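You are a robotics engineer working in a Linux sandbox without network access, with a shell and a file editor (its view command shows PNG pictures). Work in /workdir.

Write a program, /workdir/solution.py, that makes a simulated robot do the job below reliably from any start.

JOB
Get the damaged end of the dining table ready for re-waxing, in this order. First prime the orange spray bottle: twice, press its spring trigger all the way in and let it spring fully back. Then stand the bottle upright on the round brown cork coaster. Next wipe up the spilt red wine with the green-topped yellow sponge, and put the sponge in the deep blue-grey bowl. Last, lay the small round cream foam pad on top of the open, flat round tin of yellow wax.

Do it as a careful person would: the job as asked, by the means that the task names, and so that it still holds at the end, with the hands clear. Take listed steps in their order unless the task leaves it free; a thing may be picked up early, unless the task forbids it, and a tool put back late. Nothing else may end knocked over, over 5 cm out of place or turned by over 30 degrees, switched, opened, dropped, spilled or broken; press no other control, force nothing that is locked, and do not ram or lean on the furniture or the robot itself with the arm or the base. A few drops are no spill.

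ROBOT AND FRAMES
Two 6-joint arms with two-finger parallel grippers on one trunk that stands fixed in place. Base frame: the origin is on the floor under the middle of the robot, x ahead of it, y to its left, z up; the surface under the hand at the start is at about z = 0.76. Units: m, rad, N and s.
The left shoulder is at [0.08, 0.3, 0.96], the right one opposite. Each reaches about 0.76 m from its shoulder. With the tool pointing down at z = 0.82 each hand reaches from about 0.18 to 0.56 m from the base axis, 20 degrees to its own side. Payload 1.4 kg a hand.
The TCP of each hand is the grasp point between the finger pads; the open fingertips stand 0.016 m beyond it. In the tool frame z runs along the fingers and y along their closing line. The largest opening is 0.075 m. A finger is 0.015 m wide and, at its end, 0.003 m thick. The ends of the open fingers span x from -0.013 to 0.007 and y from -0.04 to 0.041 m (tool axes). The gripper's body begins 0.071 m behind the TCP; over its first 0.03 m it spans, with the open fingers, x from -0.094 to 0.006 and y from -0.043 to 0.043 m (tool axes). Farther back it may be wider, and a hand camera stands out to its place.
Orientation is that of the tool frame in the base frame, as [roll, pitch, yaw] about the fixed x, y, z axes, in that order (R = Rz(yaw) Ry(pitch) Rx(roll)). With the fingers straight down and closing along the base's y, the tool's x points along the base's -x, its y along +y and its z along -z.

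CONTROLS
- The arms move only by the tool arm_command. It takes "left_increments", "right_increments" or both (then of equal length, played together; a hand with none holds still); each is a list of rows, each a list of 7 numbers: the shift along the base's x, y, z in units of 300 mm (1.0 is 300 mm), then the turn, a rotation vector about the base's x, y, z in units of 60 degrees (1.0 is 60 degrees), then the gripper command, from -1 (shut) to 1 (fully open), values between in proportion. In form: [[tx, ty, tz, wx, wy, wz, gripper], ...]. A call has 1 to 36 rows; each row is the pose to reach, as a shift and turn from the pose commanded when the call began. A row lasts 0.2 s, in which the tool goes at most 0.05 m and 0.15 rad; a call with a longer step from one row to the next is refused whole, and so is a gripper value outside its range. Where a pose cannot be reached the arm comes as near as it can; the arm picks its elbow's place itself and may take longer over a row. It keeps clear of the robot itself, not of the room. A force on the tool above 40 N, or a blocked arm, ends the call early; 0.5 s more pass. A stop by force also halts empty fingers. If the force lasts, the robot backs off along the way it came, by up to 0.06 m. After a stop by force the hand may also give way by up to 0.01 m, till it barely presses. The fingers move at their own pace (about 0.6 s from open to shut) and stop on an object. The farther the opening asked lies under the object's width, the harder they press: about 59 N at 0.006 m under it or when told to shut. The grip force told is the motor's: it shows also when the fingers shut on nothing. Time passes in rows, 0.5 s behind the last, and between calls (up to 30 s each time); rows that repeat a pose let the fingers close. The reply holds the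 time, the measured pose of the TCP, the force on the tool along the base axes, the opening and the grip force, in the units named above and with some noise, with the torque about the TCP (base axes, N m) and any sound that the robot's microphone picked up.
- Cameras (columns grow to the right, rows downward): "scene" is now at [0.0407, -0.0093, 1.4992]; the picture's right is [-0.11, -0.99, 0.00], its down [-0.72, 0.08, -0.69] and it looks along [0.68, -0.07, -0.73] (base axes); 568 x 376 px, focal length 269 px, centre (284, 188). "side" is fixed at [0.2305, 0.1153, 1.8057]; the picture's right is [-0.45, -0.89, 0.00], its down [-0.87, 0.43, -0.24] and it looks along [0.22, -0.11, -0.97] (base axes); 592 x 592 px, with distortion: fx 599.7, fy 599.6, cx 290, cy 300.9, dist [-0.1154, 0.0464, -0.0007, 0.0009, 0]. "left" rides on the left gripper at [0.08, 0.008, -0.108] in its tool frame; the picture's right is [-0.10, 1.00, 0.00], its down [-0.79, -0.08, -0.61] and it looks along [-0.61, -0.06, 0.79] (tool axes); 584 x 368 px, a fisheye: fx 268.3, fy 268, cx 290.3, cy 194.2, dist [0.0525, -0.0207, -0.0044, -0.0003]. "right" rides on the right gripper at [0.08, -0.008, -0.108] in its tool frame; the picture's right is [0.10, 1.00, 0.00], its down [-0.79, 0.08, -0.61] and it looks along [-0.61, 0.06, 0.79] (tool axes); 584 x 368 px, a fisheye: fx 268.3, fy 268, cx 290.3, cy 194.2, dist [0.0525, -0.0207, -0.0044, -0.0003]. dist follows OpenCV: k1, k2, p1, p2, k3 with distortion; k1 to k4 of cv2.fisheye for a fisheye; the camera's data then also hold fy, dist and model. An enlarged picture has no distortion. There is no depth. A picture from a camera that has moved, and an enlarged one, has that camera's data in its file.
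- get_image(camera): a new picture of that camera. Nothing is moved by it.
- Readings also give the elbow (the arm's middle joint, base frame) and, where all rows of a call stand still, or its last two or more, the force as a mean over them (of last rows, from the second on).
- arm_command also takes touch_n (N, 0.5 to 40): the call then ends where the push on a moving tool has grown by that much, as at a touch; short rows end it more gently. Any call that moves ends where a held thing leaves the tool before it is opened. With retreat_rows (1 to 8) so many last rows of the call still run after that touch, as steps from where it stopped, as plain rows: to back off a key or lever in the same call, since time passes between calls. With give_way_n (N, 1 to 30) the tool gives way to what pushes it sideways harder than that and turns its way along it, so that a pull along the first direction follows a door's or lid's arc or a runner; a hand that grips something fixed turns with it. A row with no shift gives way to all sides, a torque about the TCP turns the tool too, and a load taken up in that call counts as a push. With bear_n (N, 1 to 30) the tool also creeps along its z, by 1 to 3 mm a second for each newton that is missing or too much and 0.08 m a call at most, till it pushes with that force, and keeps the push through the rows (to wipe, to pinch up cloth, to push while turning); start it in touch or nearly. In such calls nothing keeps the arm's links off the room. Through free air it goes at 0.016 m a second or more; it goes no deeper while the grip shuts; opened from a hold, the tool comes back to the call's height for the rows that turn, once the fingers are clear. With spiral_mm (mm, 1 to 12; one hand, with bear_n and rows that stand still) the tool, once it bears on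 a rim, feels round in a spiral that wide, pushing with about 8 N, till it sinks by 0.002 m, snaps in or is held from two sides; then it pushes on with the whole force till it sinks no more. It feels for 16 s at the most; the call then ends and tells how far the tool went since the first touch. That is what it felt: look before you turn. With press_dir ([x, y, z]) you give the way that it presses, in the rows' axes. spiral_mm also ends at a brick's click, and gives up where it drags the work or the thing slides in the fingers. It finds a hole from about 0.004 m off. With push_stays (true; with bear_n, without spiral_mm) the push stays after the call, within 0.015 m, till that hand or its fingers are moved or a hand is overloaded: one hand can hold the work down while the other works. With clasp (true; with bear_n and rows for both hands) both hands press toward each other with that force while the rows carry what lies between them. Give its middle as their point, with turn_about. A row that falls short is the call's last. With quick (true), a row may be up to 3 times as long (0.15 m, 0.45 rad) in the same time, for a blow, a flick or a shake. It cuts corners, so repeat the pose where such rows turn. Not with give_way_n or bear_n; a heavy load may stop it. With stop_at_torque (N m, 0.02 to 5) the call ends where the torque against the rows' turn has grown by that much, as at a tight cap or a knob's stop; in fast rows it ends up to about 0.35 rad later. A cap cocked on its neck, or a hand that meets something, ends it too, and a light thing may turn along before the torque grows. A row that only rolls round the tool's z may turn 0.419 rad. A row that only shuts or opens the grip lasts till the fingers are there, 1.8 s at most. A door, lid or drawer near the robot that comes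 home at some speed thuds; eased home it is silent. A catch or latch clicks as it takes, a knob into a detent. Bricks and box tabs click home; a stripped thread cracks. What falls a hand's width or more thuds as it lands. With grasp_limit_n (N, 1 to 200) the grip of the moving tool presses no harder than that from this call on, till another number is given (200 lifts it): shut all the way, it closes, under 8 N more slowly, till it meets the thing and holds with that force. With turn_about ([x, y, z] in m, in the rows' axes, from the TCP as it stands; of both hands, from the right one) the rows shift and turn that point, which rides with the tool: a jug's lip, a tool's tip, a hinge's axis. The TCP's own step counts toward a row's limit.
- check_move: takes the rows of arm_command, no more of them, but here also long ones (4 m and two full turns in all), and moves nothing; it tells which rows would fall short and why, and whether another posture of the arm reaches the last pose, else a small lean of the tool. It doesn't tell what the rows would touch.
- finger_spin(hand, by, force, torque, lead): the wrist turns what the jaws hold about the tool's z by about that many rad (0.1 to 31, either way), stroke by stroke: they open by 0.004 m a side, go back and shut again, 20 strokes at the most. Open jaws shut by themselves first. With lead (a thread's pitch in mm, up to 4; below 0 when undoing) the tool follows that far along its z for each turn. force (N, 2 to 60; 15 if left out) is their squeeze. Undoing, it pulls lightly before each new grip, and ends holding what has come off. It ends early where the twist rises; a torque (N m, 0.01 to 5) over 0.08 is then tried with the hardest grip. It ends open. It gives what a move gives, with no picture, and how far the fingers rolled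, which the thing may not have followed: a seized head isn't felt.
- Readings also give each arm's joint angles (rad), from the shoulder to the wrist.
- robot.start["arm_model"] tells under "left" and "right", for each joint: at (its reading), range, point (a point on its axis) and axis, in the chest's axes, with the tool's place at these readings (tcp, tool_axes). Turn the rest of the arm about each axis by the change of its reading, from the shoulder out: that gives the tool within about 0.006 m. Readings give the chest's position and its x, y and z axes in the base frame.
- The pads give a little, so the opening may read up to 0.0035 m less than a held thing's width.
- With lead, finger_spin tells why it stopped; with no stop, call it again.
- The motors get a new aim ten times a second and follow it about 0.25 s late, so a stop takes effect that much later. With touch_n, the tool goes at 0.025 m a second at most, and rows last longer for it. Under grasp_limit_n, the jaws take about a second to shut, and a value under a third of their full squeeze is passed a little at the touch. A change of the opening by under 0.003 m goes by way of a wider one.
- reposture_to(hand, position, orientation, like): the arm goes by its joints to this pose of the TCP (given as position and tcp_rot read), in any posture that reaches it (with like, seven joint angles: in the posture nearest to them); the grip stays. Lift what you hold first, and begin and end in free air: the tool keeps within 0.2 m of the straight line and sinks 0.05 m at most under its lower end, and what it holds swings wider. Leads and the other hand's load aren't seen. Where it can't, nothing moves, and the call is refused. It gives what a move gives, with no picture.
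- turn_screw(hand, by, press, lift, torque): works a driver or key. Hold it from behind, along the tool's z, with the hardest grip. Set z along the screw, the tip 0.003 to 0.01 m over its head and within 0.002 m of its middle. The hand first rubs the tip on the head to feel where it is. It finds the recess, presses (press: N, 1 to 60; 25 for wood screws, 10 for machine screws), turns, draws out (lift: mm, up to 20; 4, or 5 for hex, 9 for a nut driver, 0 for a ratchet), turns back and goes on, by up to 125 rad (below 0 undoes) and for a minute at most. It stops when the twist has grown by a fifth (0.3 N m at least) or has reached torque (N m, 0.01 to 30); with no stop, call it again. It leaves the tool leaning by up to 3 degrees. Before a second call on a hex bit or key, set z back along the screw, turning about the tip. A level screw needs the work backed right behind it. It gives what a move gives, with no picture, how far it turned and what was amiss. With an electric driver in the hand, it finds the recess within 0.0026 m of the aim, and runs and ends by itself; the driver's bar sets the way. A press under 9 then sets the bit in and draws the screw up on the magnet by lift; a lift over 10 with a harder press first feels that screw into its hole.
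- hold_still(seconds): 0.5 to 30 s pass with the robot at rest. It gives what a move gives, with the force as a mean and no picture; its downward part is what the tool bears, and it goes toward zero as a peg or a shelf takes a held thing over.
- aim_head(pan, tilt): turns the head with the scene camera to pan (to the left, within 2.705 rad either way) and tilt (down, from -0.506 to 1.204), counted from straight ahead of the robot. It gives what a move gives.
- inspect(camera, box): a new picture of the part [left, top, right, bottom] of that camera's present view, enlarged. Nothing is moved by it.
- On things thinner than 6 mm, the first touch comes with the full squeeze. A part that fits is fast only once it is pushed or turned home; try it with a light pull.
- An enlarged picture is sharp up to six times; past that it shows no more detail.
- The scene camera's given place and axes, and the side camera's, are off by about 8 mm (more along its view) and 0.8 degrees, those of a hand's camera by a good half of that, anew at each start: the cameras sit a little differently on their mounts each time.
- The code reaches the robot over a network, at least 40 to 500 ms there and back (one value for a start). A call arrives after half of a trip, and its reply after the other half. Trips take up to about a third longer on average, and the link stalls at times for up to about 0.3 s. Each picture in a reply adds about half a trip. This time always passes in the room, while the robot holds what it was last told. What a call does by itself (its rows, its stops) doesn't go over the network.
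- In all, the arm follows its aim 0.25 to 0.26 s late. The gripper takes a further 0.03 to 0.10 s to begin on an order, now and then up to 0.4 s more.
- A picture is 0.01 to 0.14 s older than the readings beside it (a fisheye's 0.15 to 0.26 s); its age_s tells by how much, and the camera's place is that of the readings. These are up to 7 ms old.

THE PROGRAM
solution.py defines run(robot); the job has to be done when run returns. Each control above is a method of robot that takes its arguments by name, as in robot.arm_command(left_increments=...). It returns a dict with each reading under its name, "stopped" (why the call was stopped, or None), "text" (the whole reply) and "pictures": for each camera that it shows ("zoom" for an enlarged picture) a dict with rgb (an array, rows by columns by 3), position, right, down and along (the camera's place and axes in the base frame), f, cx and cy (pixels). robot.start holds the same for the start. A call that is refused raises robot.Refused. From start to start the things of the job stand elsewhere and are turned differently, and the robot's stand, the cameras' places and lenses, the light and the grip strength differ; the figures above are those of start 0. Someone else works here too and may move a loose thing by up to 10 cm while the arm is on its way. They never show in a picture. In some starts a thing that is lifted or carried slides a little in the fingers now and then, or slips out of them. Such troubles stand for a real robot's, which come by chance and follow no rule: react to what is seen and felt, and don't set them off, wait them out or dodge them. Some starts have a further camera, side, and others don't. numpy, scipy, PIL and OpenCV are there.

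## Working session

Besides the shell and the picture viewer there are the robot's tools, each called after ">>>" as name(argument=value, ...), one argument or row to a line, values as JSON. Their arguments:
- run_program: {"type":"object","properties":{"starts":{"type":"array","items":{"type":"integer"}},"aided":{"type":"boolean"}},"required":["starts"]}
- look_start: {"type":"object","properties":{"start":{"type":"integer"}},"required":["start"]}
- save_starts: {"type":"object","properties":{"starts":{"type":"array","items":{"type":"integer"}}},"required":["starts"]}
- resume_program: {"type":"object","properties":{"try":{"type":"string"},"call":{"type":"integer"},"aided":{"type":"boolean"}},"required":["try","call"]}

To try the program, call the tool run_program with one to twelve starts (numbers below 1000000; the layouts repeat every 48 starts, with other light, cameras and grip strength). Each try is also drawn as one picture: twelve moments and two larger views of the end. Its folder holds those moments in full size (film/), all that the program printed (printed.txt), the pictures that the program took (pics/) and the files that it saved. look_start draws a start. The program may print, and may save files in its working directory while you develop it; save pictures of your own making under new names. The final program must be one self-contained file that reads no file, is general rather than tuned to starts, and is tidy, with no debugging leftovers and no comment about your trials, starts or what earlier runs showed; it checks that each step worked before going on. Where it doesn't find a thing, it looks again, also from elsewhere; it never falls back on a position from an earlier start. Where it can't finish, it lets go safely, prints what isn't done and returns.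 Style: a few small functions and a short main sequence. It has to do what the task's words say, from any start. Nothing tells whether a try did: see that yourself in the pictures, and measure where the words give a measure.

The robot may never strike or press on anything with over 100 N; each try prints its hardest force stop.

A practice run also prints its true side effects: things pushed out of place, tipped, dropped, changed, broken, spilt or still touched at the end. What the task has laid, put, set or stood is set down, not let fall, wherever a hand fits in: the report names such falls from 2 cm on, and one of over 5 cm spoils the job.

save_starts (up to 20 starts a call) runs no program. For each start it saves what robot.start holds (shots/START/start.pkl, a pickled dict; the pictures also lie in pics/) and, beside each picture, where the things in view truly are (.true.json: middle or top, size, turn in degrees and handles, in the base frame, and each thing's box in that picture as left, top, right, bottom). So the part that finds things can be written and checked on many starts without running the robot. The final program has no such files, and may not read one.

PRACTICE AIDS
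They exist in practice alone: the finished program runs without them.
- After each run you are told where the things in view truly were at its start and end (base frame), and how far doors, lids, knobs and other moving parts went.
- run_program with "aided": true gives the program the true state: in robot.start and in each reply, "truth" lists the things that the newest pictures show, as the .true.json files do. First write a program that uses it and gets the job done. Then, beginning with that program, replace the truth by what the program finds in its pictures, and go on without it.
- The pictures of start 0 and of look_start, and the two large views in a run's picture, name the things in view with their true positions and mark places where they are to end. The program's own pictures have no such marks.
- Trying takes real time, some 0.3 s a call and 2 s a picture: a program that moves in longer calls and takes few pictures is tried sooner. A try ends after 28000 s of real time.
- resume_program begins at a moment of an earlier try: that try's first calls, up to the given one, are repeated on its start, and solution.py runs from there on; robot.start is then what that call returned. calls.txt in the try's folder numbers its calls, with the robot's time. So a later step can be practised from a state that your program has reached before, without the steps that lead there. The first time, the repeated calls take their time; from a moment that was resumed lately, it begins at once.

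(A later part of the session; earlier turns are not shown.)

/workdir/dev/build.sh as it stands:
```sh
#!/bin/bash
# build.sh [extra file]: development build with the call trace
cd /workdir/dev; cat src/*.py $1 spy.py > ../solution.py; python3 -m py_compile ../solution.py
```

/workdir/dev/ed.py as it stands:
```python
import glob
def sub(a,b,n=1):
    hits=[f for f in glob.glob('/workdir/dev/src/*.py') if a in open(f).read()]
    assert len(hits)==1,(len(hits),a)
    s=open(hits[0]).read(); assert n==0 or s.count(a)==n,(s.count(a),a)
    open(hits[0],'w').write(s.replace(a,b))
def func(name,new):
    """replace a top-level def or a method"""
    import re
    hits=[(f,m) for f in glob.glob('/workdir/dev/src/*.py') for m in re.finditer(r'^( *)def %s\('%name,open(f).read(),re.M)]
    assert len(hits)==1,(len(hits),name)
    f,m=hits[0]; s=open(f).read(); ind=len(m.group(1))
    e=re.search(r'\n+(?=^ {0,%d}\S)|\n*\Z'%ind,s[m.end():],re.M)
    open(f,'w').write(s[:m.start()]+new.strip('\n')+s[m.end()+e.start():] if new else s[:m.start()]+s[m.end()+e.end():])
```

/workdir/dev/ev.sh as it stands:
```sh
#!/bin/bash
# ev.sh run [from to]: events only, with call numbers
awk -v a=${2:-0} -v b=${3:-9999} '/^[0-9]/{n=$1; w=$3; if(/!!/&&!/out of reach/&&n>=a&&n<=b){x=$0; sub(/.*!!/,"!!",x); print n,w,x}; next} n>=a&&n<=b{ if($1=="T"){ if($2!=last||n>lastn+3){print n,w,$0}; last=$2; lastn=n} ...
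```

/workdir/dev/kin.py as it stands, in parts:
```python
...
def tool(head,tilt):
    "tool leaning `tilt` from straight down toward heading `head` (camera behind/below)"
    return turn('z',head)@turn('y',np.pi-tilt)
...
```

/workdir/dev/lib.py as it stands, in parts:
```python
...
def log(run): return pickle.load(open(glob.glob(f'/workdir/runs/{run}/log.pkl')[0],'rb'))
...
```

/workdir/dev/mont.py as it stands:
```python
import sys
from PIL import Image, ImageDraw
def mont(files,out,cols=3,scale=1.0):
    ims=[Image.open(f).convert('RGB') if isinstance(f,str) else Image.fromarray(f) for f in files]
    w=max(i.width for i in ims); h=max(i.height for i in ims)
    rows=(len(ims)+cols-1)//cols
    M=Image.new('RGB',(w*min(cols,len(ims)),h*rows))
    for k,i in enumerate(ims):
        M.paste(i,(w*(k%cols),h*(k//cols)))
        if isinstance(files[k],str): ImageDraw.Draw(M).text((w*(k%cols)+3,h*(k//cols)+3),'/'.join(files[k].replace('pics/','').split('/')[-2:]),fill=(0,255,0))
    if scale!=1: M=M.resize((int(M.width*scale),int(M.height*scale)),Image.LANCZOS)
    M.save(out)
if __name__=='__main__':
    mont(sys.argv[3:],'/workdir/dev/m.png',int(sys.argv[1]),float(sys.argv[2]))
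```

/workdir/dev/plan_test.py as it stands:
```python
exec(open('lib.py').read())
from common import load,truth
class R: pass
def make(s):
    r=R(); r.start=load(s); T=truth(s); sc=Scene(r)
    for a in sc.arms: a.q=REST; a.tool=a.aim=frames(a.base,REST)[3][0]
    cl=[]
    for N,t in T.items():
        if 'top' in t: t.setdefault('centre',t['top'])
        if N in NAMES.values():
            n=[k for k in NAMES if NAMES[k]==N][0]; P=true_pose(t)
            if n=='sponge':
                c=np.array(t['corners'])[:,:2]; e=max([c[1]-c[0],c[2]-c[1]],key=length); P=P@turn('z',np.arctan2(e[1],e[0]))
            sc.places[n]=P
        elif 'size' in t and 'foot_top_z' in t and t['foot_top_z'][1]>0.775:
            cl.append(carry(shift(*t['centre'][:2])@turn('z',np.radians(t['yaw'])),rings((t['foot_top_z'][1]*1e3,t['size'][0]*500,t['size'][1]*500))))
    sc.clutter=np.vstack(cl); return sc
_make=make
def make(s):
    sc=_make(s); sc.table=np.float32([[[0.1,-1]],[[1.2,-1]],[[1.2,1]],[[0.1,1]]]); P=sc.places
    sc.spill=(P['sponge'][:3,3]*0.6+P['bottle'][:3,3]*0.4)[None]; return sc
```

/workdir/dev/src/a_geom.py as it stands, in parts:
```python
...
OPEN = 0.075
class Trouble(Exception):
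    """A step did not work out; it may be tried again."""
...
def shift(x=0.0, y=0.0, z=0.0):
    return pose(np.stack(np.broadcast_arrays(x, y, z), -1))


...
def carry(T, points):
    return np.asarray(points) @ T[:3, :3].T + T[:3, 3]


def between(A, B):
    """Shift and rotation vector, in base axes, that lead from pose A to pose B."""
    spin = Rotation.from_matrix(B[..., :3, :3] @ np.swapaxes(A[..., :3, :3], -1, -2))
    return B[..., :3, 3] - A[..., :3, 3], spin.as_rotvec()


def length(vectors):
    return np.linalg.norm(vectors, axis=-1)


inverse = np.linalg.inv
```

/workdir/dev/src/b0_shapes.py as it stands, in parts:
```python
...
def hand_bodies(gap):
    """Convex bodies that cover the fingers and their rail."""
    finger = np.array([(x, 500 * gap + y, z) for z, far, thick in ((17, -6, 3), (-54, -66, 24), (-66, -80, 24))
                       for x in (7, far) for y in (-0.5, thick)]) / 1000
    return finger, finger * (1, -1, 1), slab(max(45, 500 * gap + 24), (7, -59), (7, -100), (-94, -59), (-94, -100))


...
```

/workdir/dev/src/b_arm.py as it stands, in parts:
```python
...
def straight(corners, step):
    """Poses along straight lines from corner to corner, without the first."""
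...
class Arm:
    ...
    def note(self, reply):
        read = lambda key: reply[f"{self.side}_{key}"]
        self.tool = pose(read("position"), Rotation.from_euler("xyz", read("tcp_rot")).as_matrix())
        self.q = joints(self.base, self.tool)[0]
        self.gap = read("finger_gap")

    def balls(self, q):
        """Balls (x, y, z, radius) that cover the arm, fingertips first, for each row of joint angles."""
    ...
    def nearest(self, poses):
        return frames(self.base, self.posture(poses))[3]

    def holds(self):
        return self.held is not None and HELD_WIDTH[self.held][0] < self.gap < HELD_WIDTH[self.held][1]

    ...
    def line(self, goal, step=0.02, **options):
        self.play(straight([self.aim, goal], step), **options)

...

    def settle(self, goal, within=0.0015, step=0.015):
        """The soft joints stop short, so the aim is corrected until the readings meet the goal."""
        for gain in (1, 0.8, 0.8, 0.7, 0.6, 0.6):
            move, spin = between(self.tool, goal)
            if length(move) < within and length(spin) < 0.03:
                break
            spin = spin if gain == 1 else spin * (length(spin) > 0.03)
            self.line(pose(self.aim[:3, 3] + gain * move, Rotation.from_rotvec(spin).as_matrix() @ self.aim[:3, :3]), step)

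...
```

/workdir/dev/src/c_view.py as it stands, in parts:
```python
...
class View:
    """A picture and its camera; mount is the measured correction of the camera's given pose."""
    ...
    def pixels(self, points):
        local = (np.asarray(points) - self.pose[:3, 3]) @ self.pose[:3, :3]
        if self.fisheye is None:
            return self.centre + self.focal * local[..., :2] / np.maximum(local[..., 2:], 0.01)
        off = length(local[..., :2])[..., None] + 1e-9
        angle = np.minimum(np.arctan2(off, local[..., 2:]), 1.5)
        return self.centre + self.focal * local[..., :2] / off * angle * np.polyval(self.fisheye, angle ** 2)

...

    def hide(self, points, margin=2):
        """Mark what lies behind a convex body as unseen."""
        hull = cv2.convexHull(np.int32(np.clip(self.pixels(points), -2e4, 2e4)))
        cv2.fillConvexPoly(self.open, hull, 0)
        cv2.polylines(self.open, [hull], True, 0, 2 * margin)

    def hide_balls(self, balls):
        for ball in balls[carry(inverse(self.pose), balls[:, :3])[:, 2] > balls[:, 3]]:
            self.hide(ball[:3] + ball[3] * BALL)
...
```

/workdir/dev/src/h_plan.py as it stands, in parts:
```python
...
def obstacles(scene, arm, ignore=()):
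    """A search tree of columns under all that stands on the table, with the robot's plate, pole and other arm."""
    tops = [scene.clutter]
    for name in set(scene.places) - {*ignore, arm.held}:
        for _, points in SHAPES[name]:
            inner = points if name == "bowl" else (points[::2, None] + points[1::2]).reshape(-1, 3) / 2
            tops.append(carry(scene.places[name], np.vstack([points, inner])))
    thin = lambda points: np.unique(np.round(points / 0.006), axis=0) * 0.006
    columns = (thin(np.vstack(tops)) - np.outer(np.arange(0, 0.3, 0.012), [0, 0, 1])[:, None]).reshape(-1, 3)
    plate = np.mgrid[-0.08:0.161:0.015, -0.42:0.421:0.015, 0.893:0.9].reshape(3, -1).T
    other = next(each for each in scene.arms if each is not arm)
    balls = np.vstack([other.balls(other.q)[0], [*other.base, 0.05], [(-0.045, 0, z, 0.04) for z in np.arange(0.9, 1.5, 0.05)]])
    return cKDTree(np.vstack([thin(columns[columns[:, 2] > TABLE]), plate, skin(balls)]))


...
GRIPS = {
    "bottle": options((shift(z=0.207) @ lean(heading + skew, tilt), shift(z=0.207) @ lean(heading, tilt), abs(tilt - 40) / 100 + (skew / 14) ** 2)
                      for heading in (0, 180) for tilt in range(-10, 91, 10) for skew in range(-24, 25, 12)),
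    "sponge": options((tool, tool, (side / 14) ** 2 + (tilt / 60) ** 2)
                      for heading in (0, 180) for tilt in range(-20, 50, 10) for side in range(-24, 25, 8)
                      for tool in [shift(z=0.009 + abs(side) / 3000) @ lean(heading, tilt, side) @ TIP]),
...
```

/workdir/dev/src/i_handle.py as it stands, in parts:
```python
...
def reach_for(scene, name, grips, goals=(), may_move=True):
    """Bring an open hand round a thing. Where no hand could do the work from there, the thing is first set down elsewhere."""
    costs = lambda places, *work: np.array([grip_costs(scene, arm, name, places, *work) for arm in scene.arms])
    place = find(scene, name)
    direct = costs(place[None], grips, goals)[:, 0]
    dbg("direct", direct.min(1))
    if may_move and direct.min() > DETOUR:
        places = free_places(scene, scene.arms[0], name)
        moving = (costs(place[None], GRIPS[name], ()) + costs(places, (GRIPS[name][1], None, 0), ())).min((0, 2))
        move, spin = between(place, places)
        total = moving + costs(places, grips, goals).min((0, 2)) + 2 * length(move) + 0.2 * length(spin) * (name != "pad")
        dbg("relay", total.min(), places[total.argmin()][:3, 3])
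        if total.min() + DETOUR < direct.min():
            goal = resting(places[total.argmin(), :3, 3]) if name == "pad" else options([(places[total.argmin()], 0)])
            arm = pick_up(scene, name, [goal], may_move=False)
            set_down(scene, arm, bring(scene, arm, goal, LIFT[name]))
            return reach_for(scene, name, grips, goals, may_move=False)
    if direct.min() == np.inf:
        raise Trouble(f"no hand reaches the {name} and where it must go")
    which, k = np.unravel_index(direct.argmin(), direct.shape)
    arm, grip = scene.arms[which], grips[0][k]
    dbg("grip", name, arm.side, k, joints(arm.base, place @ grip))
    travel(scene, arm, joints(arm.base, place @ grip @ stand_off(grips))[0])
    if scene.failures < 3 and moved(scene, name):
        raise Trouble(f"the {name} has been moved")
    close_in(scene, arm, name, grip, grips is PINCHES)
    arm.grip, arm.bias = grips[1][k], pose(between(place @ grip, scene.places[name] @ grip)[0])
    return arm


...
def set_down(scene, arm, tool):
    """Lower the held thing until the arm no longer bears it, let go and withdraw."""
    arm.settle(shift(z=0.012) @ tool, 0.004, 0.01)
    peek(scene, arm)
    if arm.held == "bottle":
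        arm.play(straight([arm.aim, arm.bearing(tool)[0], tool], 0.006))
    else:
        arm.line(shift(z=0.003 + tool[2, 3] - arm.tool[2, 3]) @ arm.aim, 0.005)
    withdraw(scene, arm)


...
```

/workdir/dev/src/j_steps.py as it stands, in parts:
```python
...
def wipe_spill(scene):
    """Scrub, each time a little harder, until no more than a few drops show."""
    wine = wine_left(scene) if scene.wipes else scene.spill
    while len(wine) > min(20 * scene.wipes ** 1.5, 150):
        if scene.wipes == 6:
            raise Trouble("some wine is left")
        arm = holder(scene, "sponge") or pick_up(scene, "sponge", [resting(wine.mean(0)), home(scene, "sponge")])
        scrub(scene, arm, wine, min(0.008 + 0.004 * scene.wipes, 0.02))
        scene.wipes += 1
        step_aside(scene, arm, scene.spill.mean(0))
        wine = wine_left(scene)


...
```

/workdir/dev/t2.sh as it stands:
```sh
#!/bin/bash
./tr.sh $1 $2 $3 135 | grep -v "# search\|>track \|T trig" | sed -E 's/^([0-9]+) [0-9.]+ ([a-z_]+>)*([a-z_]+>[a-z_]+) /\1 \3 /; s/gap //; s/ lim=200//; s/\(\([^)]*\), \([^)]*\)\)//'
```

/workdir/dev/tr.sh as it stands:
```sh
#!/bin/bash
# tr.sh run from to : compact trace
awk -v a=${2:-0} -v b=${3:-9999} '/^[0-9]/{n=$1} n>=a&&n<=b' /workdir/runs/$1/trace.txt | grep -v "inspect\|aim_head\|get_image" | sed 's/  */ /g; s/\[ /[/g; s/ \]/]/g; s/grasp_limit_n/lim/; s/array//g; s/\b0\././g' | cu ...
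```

View /workdir/dev/m.png

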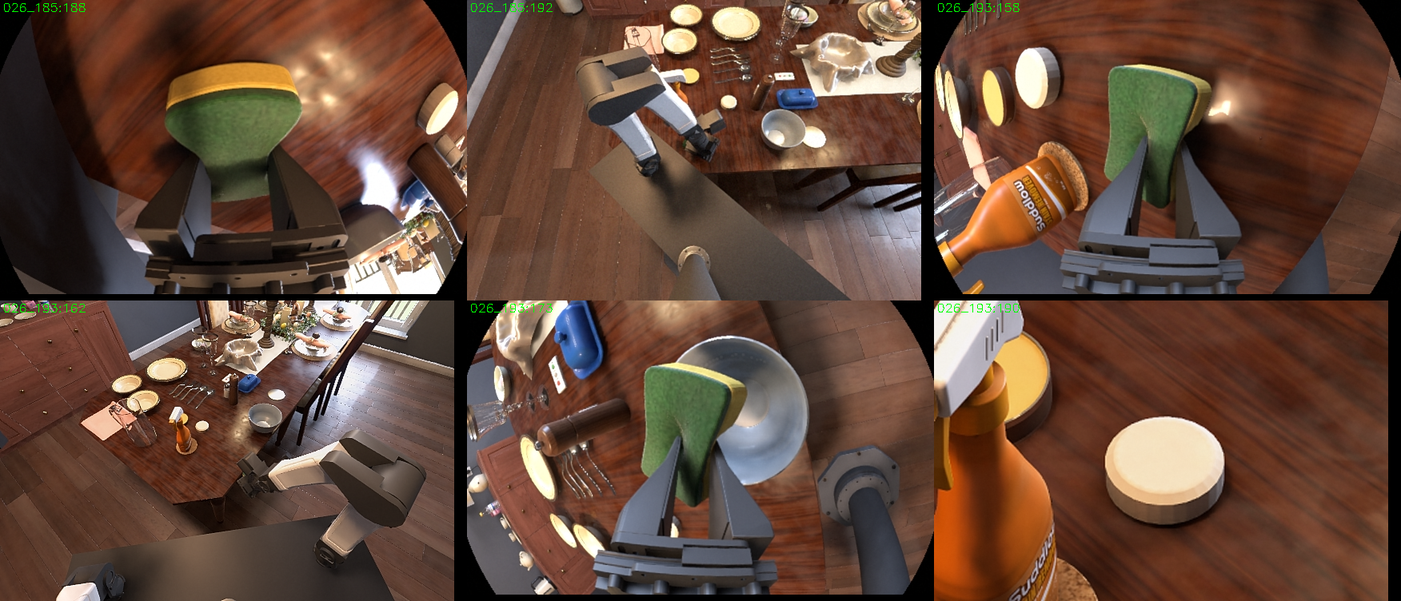

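```bash
cd /workdir/dev && cat > t1x.py <<'E'
from lib import *
import os
L=log('026_185'); 
class R: start=L[0][1]
arm=Arm(R,'left')
for t,r in L:
    if t=='arm_command' and r['n'] in (176,177,179,180,185,186,187,189,195,230,231):
        arm.note(r); B=arm.balls(arm.q)[0]; d=length(np.maximum(abs(B[:,:3]-(0.04,0,0.885))-(0.12,0.42,0.008),0))-B[:,3]; i=d.argmin()
        e=length(np.maximum(abs(B[:-10,:3]-(0.06,0.3,0.93))-(0.04,0.04,0.04),0))-B[:-10,3]
        print(r['n'],arm.q,i,B[i],round(d[i],3),round(e.min(),3))
        if r['n'] in(176,179): print([l for l in r['text'].split('\n') if not l.startswith(('left_','right_','chest','head'))], r['stopped'], list(r)[-12:])
print([ (r[4].mean(),r[1]) for t,r in L if t=='track' and r[0]=='pad'])
st=[r for t,r in L if isinstance(r,dict) and r.get('n')==305][0]; v=View(st['pictures']['left']); o=Arm(R,'right'); o.note(st['state'])
for b in hand_bodies(o.gap): v.hide(carry(o.tool,b),3); print(v.open.mean(),carry(inverse(v.pose)@o.tool,b).mean(0))
E
python3 t1x.py; ./t2.sh 026_193 146 158 | cut -c1-120
```

```text
176 [-0.362 -0.047  2.804  0.126  0.047  0.939] 40 [0.209 0.363 0.881 0.016] 0.033 0.086
['time_s: 296.6', "left hand out of reach, approached as far as the arm can: row 18 (row 18: the arm would meet the robot's body; short by 0.009 m and 0.0 rad)", "left joints allow a turn about the tool's z of: [0.175, -0.175]"] None ['right_joint angles', 'right_elbow', "left joints allow a turn about the tool's z of", 'chest position', 'chest axes', 'head pan, tilt', 'truth', 'pictures', 'n', 'stack', 'kw', 'state']
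177 [-0.382 -0.06   2.816  0.117  0.045  0.923] 40 [0.206 0.361 0.88  0.016] 0.03 0.083
179 [-0.382 -0.06   2.816  0.117  0.045  0.923] 40 [0.206 0.361 0.88  0.016] 0.03 0.083
['time_s: 298.5', "left hand out of reach, approached as far as the arm can: row 1 (row 1: the arm would meet the robot's body; short by 0.01 m and 0.0 rad)", "left joints allow a turn about the tool's z of: [0.0, 0.0]"] None ['right_joint angles', 'right_elbow', "left joints allow a turn about the tool's z of", 'chest position', 'chest axes', 'head pan, tilt', 'truth', 'pictures', 'n', 'stack', 'kw', 'state']
180 [-0.382 -0.06   2.816  0.117  0.045  0.925] 40 [0.207 0.361 0.88  0.016] 0.031 0.083
185 [-0.383 -0.06   2.816  0.115  0.047  0.921] 40 [0.206 0.36  0.88  0.016] 0.03 0.083
186 [-0.385 -0.059  2.815  0.116  0.045  0.92 ] 40 [0.206 0.36  0.88  0.016] 0.03 0.083
187 [-0.385 -0.059  2.816  0.116  0.046  0.922] 40 [0.206 0.36  0.88  0.016] 0.03 0.083
189 [-0.385 -0.06   2.817  0.114  0.045  0.921] 40 [0.206 0.36  0.88  0.016] 0.03 0.083
195 [-0.388 -0.056  2.812  0.112 -0.002  0.926] 40 [0.208 0.362 0.885 0.016] 0.032 0.084
230 [-0.545  0.091  2.674  0.305 -0.011  0.762] 26 [0.196 0.224 0.856 0.017] 0.025 0.087
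231 [-0.462  0.123  2.619  0.391  0.049  0.835] 26 [0.204 0.232 0.86  0.017] 0.03 0.095
[(np.float32(0.042705853), 'left'), (np.float32(0.16832471), 'left'), (np.float32(0.051509455), 'left'), (np.float32(0.24183851), 'left'), (np.float32(0.05582285), 'left'), (np.float32(0.45883897), 'left'), (np.float32(0.5041924), 'left')]
0.95285046 [ 0.066  0.034 -0.673]
0.17572774 [ 0.039 -0.024 -0.738]
0.17572774 [ 0.099 -0.012 -0.71 ]
 # track sponge [-. . -.001] [-1. 3. -.] .951 1.0
147 settle>line R n7 d[14.4 4.1 -31.3] p[.618 -.034 .793] F[-3.6 -1.1 .8] .0749/.2 
148 settle>line R n1 d[1.2 -1.2 -1.5] p[.618 -.034 .792] F[-7.8 -4.3 .8] .0749/.0 
149 pick_up>jaws R n2 d[. . .] p[.623 -.034 .794] F[-2.2 -.7 1.7] .0331/6.3 lim=10
 T spo [.633, -.028, .779] .799
150 pick_up>jaws R n2 d[-. -. .] p[.623 -.034 .793] F[-.1 .6 .4] .0331/6.4 lim=10
152 pick_up>line R n5 d[3.4 2.3 27.7] p[.62 -.035 .802] F[3.7 3. -2.] .0252/5.9 
 T spo [.634, -.027, .783] .806
153 settle>line R n1 d[2.4 1.2 9.4] p[.622 -.034 .811] F[-1.6 .1 -2.6] .0223/6.9 
 T spo [.636, -.026, .792] .814
 # bring .054 [[.541 .813 1.588 .293 .071 -1.795]] [.001 .002 -.]
 # travel 49 4.068 -.002 .017
154 bring>travel R n10 d[-80.3 -40.5 -11.8] p[.545 -.076 .804] F[4.2 1.7 -.7] .0223/7.3 
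 T spo [.56, -.07, .786] .809
 # scrub [.551 -.07 .76] [.04 .064 .035] [-.075 -.075 .] [.075 .07 .]
155 wipe_spill>scrub R n36 d[45.4 21.6 -27.7] p[.596 -.054 .794] F[-7.4 -4. 2.1] .0223/7.4 
 T spo [.612, -.049, .778] .798
156 wipe_spill>scrub R n36 d[-20. 45. .] p[.578 -.012 .795] F[-1.4 -3. 2.2] .0223/7.4 
 T spo [.595, -.007, .779] .798
157 wipe_spill>scrub R n23 d[-25. -65. .] p[.547 -.067 .792] F[-9.9 -4.8 3.7] .0223/7.1 
 T spo [.562, -.058, .778] .797
```

```bash
cd /workdir/dev && cat > e1.py <<'E'
from ed import *
func('hide','''
    def hide(self, points, margin=2):
        """Mark what lies behind a convex body as unseen."""
        if carry(inverse(self.pose), points)[:, 2].max() > 0:
            hull = cv2.convexHull(np.int32(np.clip(self.pixels(points), -2e4, 2e4)))
            cv2.fillConvexPoly(self.open, hull, 0)
            cv2.polylines(self.open, [hull], True, 0, 2 * margin)
''')
func('play','''
    def send(self, poses, **options):
        """One call. Returns the number of the pose at which it ended and, if that was early, why."""
        move, spin = between(self.aim, poses)
        rows = np.c_[move / 0.3, spin / (np.pi / 3), np.full(len(move), np.clip(2 * self.opening / OPEN - 1, -1, 1))]
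        reply = self.robot.arm_command(**{f"{self.side}_increments": rows.tolist()}, **options)
        self.note(reply)
        self.heard += reply["text"]
        stop = reply["stopped"] or "".join(re.findall("out of reach.*", reply["text"]))
        row = int([*re.findall(r"rows? (\\d+)", stop), len(rows)][0]) - 1
        self.aim = self.tool if stop else poses[row]
        return row, stop

    def play(self, poses, **options):
        """Go through the poses, or as near to them as the joints allow. A sliding load or a sagging arm is no reason to stop."""
        poses, stops = self.nearest(poses), 0
        while len(poses):
            poses = straight([self.aim, *poses], 0.045)
            row, stop = self.send(poses[:36], **options)
            lag, poses, stops = between(self.tool, poses[row])[0], poses[row + (not stop):], stops + bool(stop)
            if "robot's body" in stop:
                self.send(straight([self.aim, shift(0.03, 0, 0.005) @ self.aim], 0.015))
            if self.held and not self.holds():
                raise Trouble(f"the {self.held} is not held well")
            if stops > 4 or stop and not ("left the tool" in stop or "blocked" in stop and lag[2] > 0.85 * length(lag)):
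                raise Trouble(stop)
''')
sub('plate = np.mgrid[-0.08:0.161:0.015, -0.42:0.421:0.015, 0.893:0.9].reshape(3, -1).T','plate = np.mgrid[-0.1:0.186:0.015, -0.442:0.444:0.015, 0.86:0.906:0.015].reshape(3, -1).T')
sub("with the robot's plate, pole and other arm","with the robot's plate (and its margin), pole and other arm")
sub('(side / 14) ** 2 + (tilt / 60) ** 2','abs(side / 13) ** 3 + (tilt / 60) ** 2')
sub('''        moving = (costs(place[None], GRIPS[name], ()) + costs(places, (GRIPS[name][1], None, 0), ())).min((0, 2))''',
'''        tools, squared, cost = GRIPS[name]
        moving = (costs(place[None], (tools, None, cost / 3), ()) + costs(places, (squared, None, 0), ())).min((0, 2))''')
sub('def settle(self, goal, within=0.0015, step=0.015):','def settle(self, goal, within=0.0015, step=0.015, tries=6):')
sub('for gain in (1, 0.8, 0.8, 0.7, 0.6, 0.6):','for gain in (1, 0.8, 0.8, 0.7, 0.6, 0.6)[:tries]:')
sub('arm.settle(shift(z=0.012) @ tool, 0.004, 0.01)','arm.settle(shift(z=0.012) @ tool, 0.004, 0.01, 2 if arm.held == "sponge" else 4)')
sub('arm.line(shift(z=0.003 + tool[2, 3] - arm.tool[2, 3]) @ arm.aim, 0.005)','arm.line(shift(z=max(0.003 + tool[2, 3] - arm.tool[2, 3], -0.013)) @ arm.aim, 0.005)')
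sub('min(0.008 + 0.004 * scene.wipes, 0.02)','min(0.008 + 0.003 * scene.wipes, 0.017)')
E
python3 e1.py; cat feas.py; python3 feas.py $(seq 0 47) > feas_new.txt; cut -c1-150 feas_new.txt
```

```text
exec(open('plan_test.py').read())
import time
def plan(scene,name,grips,goals):
    costs = lambda places, *work: np.array([grip_costs(scene, arm, name, places, *work) for arm in scene.arms])
    place=scene.places[name]; direct = costs(place[None], grips, goals)[:, 0]
    out='%s%.1f'%('LR'[direct.min(1).argmin()],direct.min())
    if direct.min()>DETOUR:
        places = free_places(scene, scene.arms[0], name)
        first=costs(place[None], GRIPS[name], ())
        moving = (first + costs(places, (GRIPS[name][1], None, 0), ())).min((0, 2))
        move, spin = between(place, places)
        second=costs(places, grips, goals).min((0, 2))
        total = moving + second + 2 * length(move) + 0.2 * length(spin) * (name != "pad")
        k=total.argmin()
        out+='[%.1f=%.1f+%.1f]'%(total.min(),moving[k],second[k])
        if total.min()+DETOUR<direct.min(): scene.places[name]=places[k]; out+='*'
    return out.ljust(22)
for s in map(int,sys.argv[1:]):
    sc=make(s); t=time.time(); P=sc.places
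    sc.spill=(P['sponge'][:3,3]*0.6+P['bottle'][:3,3]*0.4)[None]
    o=[plan(sc,'bottle',PINCHES,())]
    o.append(plan(sc,'bottle',GRIPS['bottle'],[resting(P['coaster'][:3,3]+[0,0,.006])])); P['bottle']=pose(P['coaster'][:3,3])@pose(axes=P['bottle'][:3,:3])
    o.append(plan(sc,'sponge',GRIPS['sponge'],[resting(sc.spill[0]),resting(P['bowl'][:3,3]+[0,0,.018])])); del P['sponge']
    o.append(plan(sc,'pad',GRIPS['pad'],[resting(P['tin'][:3,3]+[0,0,.021],slack=True)]))
    print(s,*o,'%.0fs'%(time.time()-t),flush=True)
0 L1.8                   L1.0                   R1.4                   R14.1[5.6=4.5+0.8]*    7s
1 R1.0                   L0.0                   R10.7[6.9=3.9+2.7]*    L10.8[14.7=11.4+3.2]   5s
2 Linf[0.6=0.2+0.0]*     L0.0                   L2.2                   L0.6                   13s
3 Linf[0.6=0.4+0.0]*     L0.0                   R4.0[2.6=0.2+2.3]      L3.2[5.0=1.8+3.1]      8s
4 Linf[0.6=0.2+0.2]*     L0.0                   R1.0                   R0.7                   19s
5 R0.3                   L0.2                   R2.8[1.8=0.6+1.1]      R10.7[16.7=15.3+1.1]   8s
6 L0.0                   L0.0                   R0.9                   L10.8[11.3=0.6+10.8]   3s
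7 R0.8                   L0.2                   R2.1                   R2.7[4.4=2.4+1.8]      6s
8 L0.0                   L0.0                   R1.0                   R0.6                   7s
9 R0.0                   L0.0                   R1.0                   R1.2                   9s
10 L1.5                   L0.0                   R4.5[3.9=0.0+3.8]      L2.8[1.8=0.6+1.0]      12s
11 R0.0                   L0.0                   R2.1                   L1.2                   3s
12 R0.1                   L0.1                   R1.2                   R1.1                   3s
13 Linf[0.2=0.1+0.0]*     L0.0                   R5.2[3.7=2.4+1.1]      L2.0                   13s
14 R0.1                   L0.8                   R2.4                   R3.1[4.5=3.4+0.9]      5s
15 L0.1                   L0.0                   R0.9                   R0.4                   6s
16 R0.2                   L0.0                   R1.1                   L0.4                   6s
17 R0.0                   L0.1                   R2.0                   L3.7[1.8=0.6+1.1]      3s
18 R0.0                   L0.0                   R1.5                   L3.1[3.6=0.4+3.1]      5s
19 R0.7                   L0.1                   R1.1                   L2.7[3.2=0.6+2.7]      5s
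20 R0.2                   L0.0                   R1.3                   R2.2                   4s
21 L0.5                   L0.0                   R1.1                   L1.4                   2s
22 R0.2                   L0.6                   R2.1                   L0.6                   5s
23 L0.5                   L0.1                   R1.0                   R1.2                   2s
24 Linf[0.6=0.2+0.0]*     L0.0                   R7.8[4.0=2.8+1.1]*     L1.3                   16s
25 Linf[0.6=0.3+0.0]*     L0.0                   R1.1                   L5.3[6.0=1.7+4.0]      7s
26 R1.3                   L1.1                   R1.1                   R2.8[4.1=3.4+0.4]      8s
27 R0.7                   L0.0                   R0.9                   L1.2                   3s
28 L0.9                   L0.8                   R3.0[2.9=0.2+2.4]      L0.6                   5s
29 Linf[0.4=0.1+0.0]*     L0.0                   R1.1                   R2.8[3.5=2.9+0.4]      17s
30 L1.9                   L0.0                   R1.4                   L17.0[22.3=21.6+0.2]   7s
31 R0.2                   L0.0                   R1.1                   L0.8                   7s
32 L0.2                   L0.0                   R2.9[2.1=0.7+1.1]      L13.3[9.8=0.6+9.1]*    10s
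33 R1.3                   L0.1                   R0.9                   R0.7                   4s
34 L0.4                   L0.3                   L1.1                   L0.5                   11s
35 R0.1                   L0.0                   R4.2[2.7=0.4+2.1]      Linf[15.6=6.7+8.7]*    6s
36 R0.4                   L0.0                   R1.2                   R0.4                   6s
37 R0.8                   L0.0                   R1.5                   R5.6[1.2=0.5+0.6]*     6s
38 R5.7[0.2=0.0+0.1]*     L0.0                   R1.1                   R1.1                   5s
39 L0.0                   L0.0                   R0.9                   R0.6                   6s
40 Linf[0.4=0.1+0.0]*     R0.0                   R4.9[1.4=0.1+1.2]*     R0.0                   11s
41 Linf[0.8=0.2+0.0]*     L0.0                   L1.1                   L0.0                   10s
42 R0.0                   L0.0                   R1.0                   L1.2                   6s
43 R3.2[0.5=0.2+0.2]*     L0.0                   R1.1                   L2.1                   4s
44 Linf[0.5=0.1+0.0]*     L0.0                   R1.1                   L9.4[7.2=0.9+6.1]      6s
45 Linf[0.4=0.0+0.2]*     L0.0                   R2.2                   R3.9[6.3=5.5+0.4]      12s
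46 L0.1                   L0.0                   R1.0                   R0.4                   5s
47 L1.2                   L0.4                   R2.8[2.4=0.3+1.9]      L3.5[1.2=0.4+0.7]      5s
```

```bash
cd /workdir/dev && grep -h "out of reach" ../runs/0[01]*_start*/trace.txt | sed 's/.*!!//; s/[0-9.]\+/N/g; s/left/X/g; s/right/X/g' | cut -c1-230 | sort | uniq -c | sort -rn | head -5; ./t2.sh 026_185 230 231;  grep -E "^(229|230|231|185|186|187) " ../runs/026_185/trace.txt | sed 's/p\[.*!!//' | cut -c1-220; ./ev.sh 026_193 200 249 | grep -v " T " | head -20;  ./ev.sh 026_198 195 249 | grep -v " T " | head -20
```

```text
     10   ["X hand out of reach, approached as far as the arm can: row N (row N: the arm would meet the robot's body; short by N m and N rad)"]
      9   ['X hand out of reach, approached as far as the arm can: row N (row N: joint N at its end (N is at the shoulder); short by N m and N rad)']
230 wipe_spill>scrub L n36 d[-18.6 4.5 -41.7] p[.227 .237 .775] F[3.6 7.7 31.1] .0398/7.2 !! ["left hand out of reach
 T spo [.232, .242, .777] .798
231 wipe_spill>scrub L n20 d[15. -10. .] p[.228 .244 .777] F[.1 .2 4.7] .0403/8.9 !! stopped in row 5 (left hand): th
 T spo [.232, .246, .778] .797
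 # TROUBLE stopped in row 5 (left hand): the force on the tool passed its limit at 40 N (the readings are from after the stop); the com
 # bring 1.214 [[-.459 .337 2.266 .393 .096 .581]] [-.003 -.006 -.008]
 # travel 0 .736 -.002 .038
185 305.0 achieve>wipe_spill>scrub L n36 d[ 46.3  -1.3 -37.1]   ["left hand out of reach, approached as far as the arm can: row 1 (row 1: the arm would meet the robot's body; short by 0.009 m and 0.0 rad)"]
186 305.8 achieve>wipe_spill>scrub L n36 d[-70.  35.   0.]   ["left hand out of reach, approached as far as the arm can: row 1 (row 1: the arm would meet the robot's body; short by 0.007 m and 0.0 rad)"]
187 306.7 achieve>wipe_spill>scrub L n12 d[ 20. -40.  -0.]   ["left hand out of reach, approached as far as the arm can: row 1 (row 1: the arm would meet the robot's body; short by 0.011 m and 0.0 rad)"]
229 366.5 scrub>bring>travel L n22 d[-97.4  66.9   0.6] p[0.222 0.247 0.799] F[ 1.4 -1.3 -1.1] gap 0.0476/5.9 
230 370.0 achieve>wipe_spill>scrub L n36 d[-18.6   4.5 -41.7]   ["left hand out of reach, approached as far as the arm can: row 13 (row 13: the arm would meet the robot's body; short by 0.01 m and 0.0 rad)"]
231 371.6 achieve>wipe_spill>scrub L n20 d[ 15. -10.   0.]  stopped in row 5 (left hand): the force on the tool passed its limit at 40 N (the readings are from after the stop); the commanded pose is now the measured one 
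205 # moved pad [. . .]
208 # track pad [.005 -. -.007] [-2. . -.] .796 1.0
215 # track pad [.001 -. .001] [-2. . -.] .747 1.0
222 # bring 2.003 [[-.201 1.342 .646 .192 .171 .244]] [.006 -. -.006]
227 # moved tin [-. . -.]
229 # track tin [-.006 -.001 .002] [-1. 3. -.] .815 1.0
243 # at home pad .002
249 # at home bottle .009
249 # cpu 56.242
195 # moved pad [. . .]
198 # track pad [.004 -.009 .009] [-1. -4. -.] .726 1.0
201 # track pad [.007 .001 -.001] [-1. -4. -.] .696 1.0
207 # bring 4.547 [[-.173 1.374 .628 .158 .514 .387]] [.011 -.008 .008]
214 # moved tin [. . .]
216 # track tin [.005 .003 .003] [-1. -3. .] .902 1.0
241 # at home pad .01
247 # at home bottle .002
247 # cpu 58.413
```

```bash
cd /workdir/dev && cat > e1.py <<'E'
from ed import *
sub('self.aim = self.tool if stop else poses[row]','self.aim = self.tool if reply["stopped"] else [self.aim, *poses][row + (not stop)]')
sub('r"rows? (\\d+)"','r"row (\\d+)"')
E
python3 e1.py; ./build.sh
```

```text
(no output)
```

>>> run_program(
  starts=[233,241,222,224,227,236],
  aided=true,
)

```text
start 233: the program ran to its end; ended at 533 s after 285 calls; force stops 0; side effects: none; picture: runs/027_start233/film.png
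truly, at the start (base frame, m): small spray bottle trigger middle [0.171, 0.509, 0.94], turned to -0.0 degrees (shut 0.0, open 20.0); small spray bottle middle [0.2, 0.502, 0.872], turned -14.0 degrees; coaster top [0.327, 0.421, 0.766], turned 135.0 degrees; sponge middle [0.325, 0.161, 0.776]; slop bowl middle [0.499, 0.046, 0.803], turned 129.0 degrees; round foam wax pad middle [0.502, 0.29, 0.772]; furniture wax tin middle [0.497, 0.514, 0.771], turned 108.0 degrees; coaster middle [0.327, 0.421, 0.763], turned 135.0 degrees; pepper mill middle [0.576, 0.194, 0.85], turned -135.0 degrees; salt shaker middle [0.633, 0.223, 0.804], turned -135.0 degrees; soup spoon middle [0.622, 0.354, 0.769], turned -43.0 degrees; soup spoon middle [0.665, 0.396, 0.769], turned -45.0 degrees; wax tin lid middle [0.601, -0.064, 0.764], turned -135.0 degrees; dinner fork middle [0.708, 0.433, 0.767], turned -44.0 degrees; water jug middle [0.389, 0.686, 0.865], turned 65.0 degrees; dinner fork middle [0.737, 0.461, 0.767], turned -47.0 degrees
truly, at the end (base frame, m): small spray bottle trigger middle [0.293, 0.441, 0.946], turned to -0.0 degrees (shut 0.0, open 20.0); small spray bottle middle [0.319, 0.424, 0.878], turned -33.0 degrees; coaster top [0.327, 0.421, 0.766], turned 135.0 degrees; sponge middle [0.497, 0.046, 0.796]; slop bowl middle [0.499, 0.044, 0.803], turned 127.0 degrees; round foam wax pad middle [0.496, 0.511, 0.792]; furniture wax tin middle [0.497, 0.514, 0.771], turned 108.0 degrees
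truly, parts that move: small spray bottle trigger turns from 0 (shut) to 20 (open) degrees: -0 at the start, -0 to 20 on the way, -0 at the end; remote off button slides from 0 (shut) to 2 (open) mm: -0 at the start, -0 to -0 on the way, -0 at the end; remote dim button slides from 0 (shut) to 2 (open) mm: -0 at the start, -0 to -0 on the way, -0 at the end
The job is done.

start 241: the program ran to its end; ended at 565 s after 295 calls; force stops 0; side effects: none; picture: runs/027_start241/film.png
truly, at the start (base frame, m): small spray bottle trigger middle [0.368, -0.003, 0.94], turned to -0.0 degrees (shut 0.0, open 20.0); small spray bottle middle [0.394, -0.018, 0.872], turned -30.0 degrees; coaster top [0.586, 0.108, 0.766], turned -110.0 degrees; sponge middle [0.623, -0.035, 0.776]; slop bowl middle [0.655, -0.277, 0.803], turned -37.0 degrees; round foam wax pad middle [0.688, 0.028, 0.772]; furniture wax tin middle [0.752, 0.141, 0.771], turned -143.0 degrees; water jug middle [0.672, 0.332, 0.865], turned 65.0 degrees; coaster middle [0.586, 0.108, 0.763], turned -110.0 degrees
truly, at the end (base frame, m): small spray bottle trigger middle [0.552, 0.121, 0.946], turned to -0.0 degrees (shut 0.0, open 20.0); small spray bottle middle [0.582, 0.119, 0.878], turned -4.0 degrees; coaster top [0.587, 0.11, 0.766], turned -109.0 degrees; sponge middle [0.649, -0.277, 0.797]; slop bowl middle [0.645, -0.275, 0.803], turned -25.0 degrees; round foam wax pad middle [0.754, 0.139, 0.792]; furniture wax tin middle [0.752, 0.141, 0.771], turned -143.0 degrees
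truly, parts that move: small spray bottle trigger turns from 0 (shut) to 20 (open) degrees: -0 at the start, -0 to 20 on the way, -0 at the end; remote off button slides from 0 (shut) to 2 (open) mm: -0 at the start, -0 to -0 on the way, -0 at the end
The job is done.

start 222: the program ran to its end; ended at 425 s after 255 calls; force stops 0; side effects: none; picture: runs/027_start222/film.png
truly, at the start (base frame, m): small spray bottle trigger middle [0.41, 0.191, 0.94], turned to -0.0 degrees (shut 0.0, open 20.0); small spray bottle middle [0.437, 0.204, 0.872], turned 26.0 degrees; coaster top [0.618, 0.271, 0.766], turned -92.0 degrees; sponge middle [0.532, -0.082, 0.776]; slop bowl middle [0.38, -0.248, 0.803], turned -166.0 degrees; round foam wax pad middle [0.723, 0.012, 0.772]; furniture wax tin middle [0.593, 0.104, 0.771], turned 51.0 degrees; wax tin lid middle [0.43, -0.42, 0.764], turned 180.0 degrees; pepper mill middle [0.595, -0.22, 0.85], turned -180.0 degrees; butter dish lid middle [0.615, -0.4, 0.796], turned -90.0 degrees; butter dish middle [0.615, -0.4, 0.768], turned -90.0 degrees; salt shaker middle [0.655, -0.24, 0.804], turned -180.0 degrees; coaster middle [0.618, 0.271, 0.763], turned -92.0 degrees; remote off button middle [0.75, -0.358, 0.77], slid to -0.0 (shut 0.0, open 0.002); remote dim button middle [0.75, -0.381, 0.77], slid to -0.0 (shut 0.0, open 0.002); candle remote middle [0.75, -0.38, 0.764], turned -180.0 degrees
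truly, at the end (base frame, m): small spray bottle trigger middle [0.576, 0.255, 0.946], turned to -0.0 degrees (shut 0.0, open 20.0); small spray bottle middle [0.605, 0.264, 0.878], turned 17.0 degrees; coaster top [0.618, 0.271, 0.766], turned -92.0 degrees; sponge middle [0.381, -0.247, 0.796]; slop bowl middle [0.38, -0.248, 0.803], turned -166.0 degrees; round foam wax pad middle [0.611, 0.118, 0.792]; furniture wax tin middle [0.604, 0.108, 0.771], turned 55.0 degrees
truly, parts that move: small spray bottle trigger turns from 0 (shut) to 20 (open) degrees: -0 at the start, -0 to 20 on the way, -0 at the end; remote off button slides from 0 (shut) to 2 (open) mm: -0 at the start, -0 to -0 on the way, -0 at the end; remote dim button slides from 0 (shut) to 2 (open) mm: -0 at the start, -0 to -0 on the way, -0 at the end; remote on button slides from 0 (shut) to 2 (open) mm: -0 at the start, -0 to -0 on the way, -0 at the end
The job is done.

start 224: the program ran to its end; ended at 510 s after 336 calls; force stops 0; side effects: none; picture: runs/027_start224/film.png
truly, at the start (base frame, m): small spray bottle trigger middle [0.359, -0.055, 0.94], turned to -0.0 degrees (shut 0.0, open 20.0); small spray bottle middle [0.348, -0.027, 0.872], turned 113.0 degrees; coaster top [0.453, 0.207, 0.766], turned -100.0 degrees; sponge middle [0.496, -0.209, 0.776]; slop bowl middle [0.612, -0.305, 0.803], turned 39.0 degrees; round foam wax pad middle [0.658, -0.083, 0.772]; furniture wax tin middle [0.733, 0.124, 0.771], turned -34.0 degrees; coaster middle [0.453, 0.207, 0.763], turned -100.0 degrees; water jug middle [0.601, 0.332, 0.865], turned 65.0 degrees; pepper mill middle [0.788, -0.159, 0.85], turned -135.0 degrees; folded napkin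 middle [0.747, 0.513, 0.762], its own corners [[0.747, 0.655, 0.761], [0.742, 0.651, 0.762], [0.749, 0.646, 0.763], [0.752, 0.647, 0.764]], 26% lying open; wax tin lid middle [0.813, -0.417, 0.764], turned -135.0 degrees; soup bowl middle [0.827, 0.332, 0.783], turned -95.0 degrees
truly, at the end (base frame, m): small spray bottle trigger middle [0.464, 0.173, 0.946], turned to -0.0 degrees (shut 0.0, open 20.0); small spray bottle middle [0.455, 0.202, 0.878], turned 106.0 degrees; coaster top [0.453, 0.207, 0.766], turned -100.0 degrees; sponge middle [0.613, -0.307, 0.796]; slop bowl middle [0.612, -0.305, 0.803], turned 39.0 degrees; round foam wax pad middle [0.72, 0.129, 0.793]; furniture wax tin middle [0.733, 0.124, 0.771], turned -34.0 degrees
truly, parts that move: small spray bottle trigger turns from 0 (shut) to 20 (open) degrees: -0 at the start, -0 to 20 on the way, -0 at the end; remote off button slides from 0 (shut) to 2 (open) mm: -0 at the start, -0 to -0 on the way, -0 at the end; remote dim button slides from 0 (shut) to 2 (open) mm: -0 at the start, -0 to -0 on the way, -0 at the end
Trying to stand the bottle on the coaster: the bottle did not come to rest in the middle of the coaster
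The job is done.

start 227: the program ran to its end; ended at 601 s after 347 calls; force stops 0; side effects: none; picture: runs/027_start227/film.png
truly, at the start (base frame, m): small spray bottle trigger middle [0.362, 0.208, 0.94], turned to -0.0 degrees (shut 0.0, open 20.0); small spray bottle middle [0.393, 0.209, 0.872], turned 4.0 degrees; coaster top [0.601, 0.154, 0.766], turned -108.0 degrees; sponge middle [0.593, -0.021, 0.776]; slop bowl middle [0.478, -0.193, 0.803], turned -144.0 degrees; round foam wax pad middle [0.699, -0.083, 0.772]; furniture wax tin middle [0.726, 0.146, 0.771], turned -174.0 degrees; wax tin lid middle [0.48, -0.37, 0.764], turned 180.0 degrees; coaster middle [0.601, 0.154, 0.763], turned -108.0 degrees; pepper mill middle [0.645, -0.17, 0.85], turned -180.0 degrees; butter dish lid middle [0.665, -0.35, 0.796], turned -90.0 degrees; butter dish middle [0.665, -0.35, 0.768], turned -90.0 degrees; salt shaker middle [0.705, -0.19, 0.804], turned -180.0 degrees; remote off button middle [0.8, -0.308, 0.77], slid to -0.0 (shut 0.0, open 0.002); remote dim button middle [0.8, -0.331, 0.77], slid to -0.0 (shut 0.0, open 0.002); candle remote middle [0.8, -0.33, 0.764], turned -180.0 degrees
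truly, at the end (base frame, m): small spray bottle trigger middle [0.554, 0.139, 0.946], turned to -0.0 degrees (shut 0.0, open 20.0); small spray bottle middle [0.583, 0.149, 0.878], turned 19.0 degrees; coaster top [0.601, 0.154, 0.766], turned -108.0 degrees; sponge middle [0.48, -0.195, 0.797]; slop bowl middle [0.476, -0.194, 0.803], turned -143.0 degrees; round foam wax pad middle [0.715, 0.147, 0.792]; furniture wax tin middle [0.726, 0.146, 0.771], turned -174.0 degrees
truly, parts that move: small spray bottle trigger turns from 0 (shut) to 20 (open) degrees: -0 at the start, -0 to 20 on the way, -0 at the end; remote off button slides from 0 (shut) to 2 (open) mm: -0 at the start, -0 to -0 on the way, -0 at the end; remote dim button slides from 0 (shut) to 2 (open) mm: -0 at the start, -0 to -0 on the way, -0 at the end
The job is done.

start 236: the program ran to its end; ended at 520 s after 291 calls; force stops 0; side effects: none; picture: runs/027_start236/film.png
truly, at the start (base frame, m): small spray bottle trigger middle [0.36, 0.204, 0.94], turned to -0.0 degrees (shut 0.0, open 20.0); small spray bottle middle [0.372, 0.232, 0.872], turned 67.0 degrees; coaster top [0.596, 0.197, 0.766], turned 87.0 degrees; sponge middle [0.479, -0.062, 0.776]; slop bowl middle [0.382, -0.232, 0.803], turned -179.0 degrees; round foam wax pad middle [0.626, -0.12, 0.772]; furniture wax tin middle [0.748, 0.075, 0.771], turned 33.0 degrees; wax tin lid middle [0.43, -0.42, 0.764], turned 180.0 degrees; coaster middle [0.596, 0.197, 0.763], turned 87.0 degrees; pepper mill middle [0.595, -0.22, 0.85], turned -180.0 degrees; butter dish lid middle [0.615, -0.4, 0.796], turned -90.0 degrees; butter dish middle [0.615, -0.4, 0.768], turned -90.0 degrees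; salt shaker middle [0.655, -0.24, 0.804], turned -180.0 degrees; water jug middle [0.81, 0.26, 0.865], turned 20.0 degrees; candle remote middle [0.75, -0.38, 0.764], turned -180.0 degrees; soup spoon middle [0.74, -0.14, 0.769], turned -88.0 degrees
truly, at the end (base frame, m): small spray bottle trigger middle [0.558, 0.197, 0.946], turned to -0.0 degrees (shut 0.0, open 20.0); small spray bottle middle [0.589, 0.197, 0.878], turned 0.0 degrees; coaster top [0.596, 0.197, 0.766], turned 87.0 degrees; sponge middle [0.388, -0.232, 0.797]; slop bowl middle [0.382, -0.232, 0.803], turned -179.0 degrees; round foam wax pad middle [0.748, 0.079, 0.792]; furniture wax tin middle [0.748, 0.075, 0.771], turned 33.0 degrees
truly, parts that move: small spray bottle trigger turns from 0 (shut) to 20 (open) degrees: -0 at the start, -0 to 20 on the way, -0 at the end; remote off button slides from 0 (shut) to 2 (open) mm: -0 at the start, -0 to -0 on the way, -0 at the end; remote dim button slides from 0 (shut) to 2 (open) mm: -0 at the start, -0 to -0 on the way, -0 at the end
The job is done.
```

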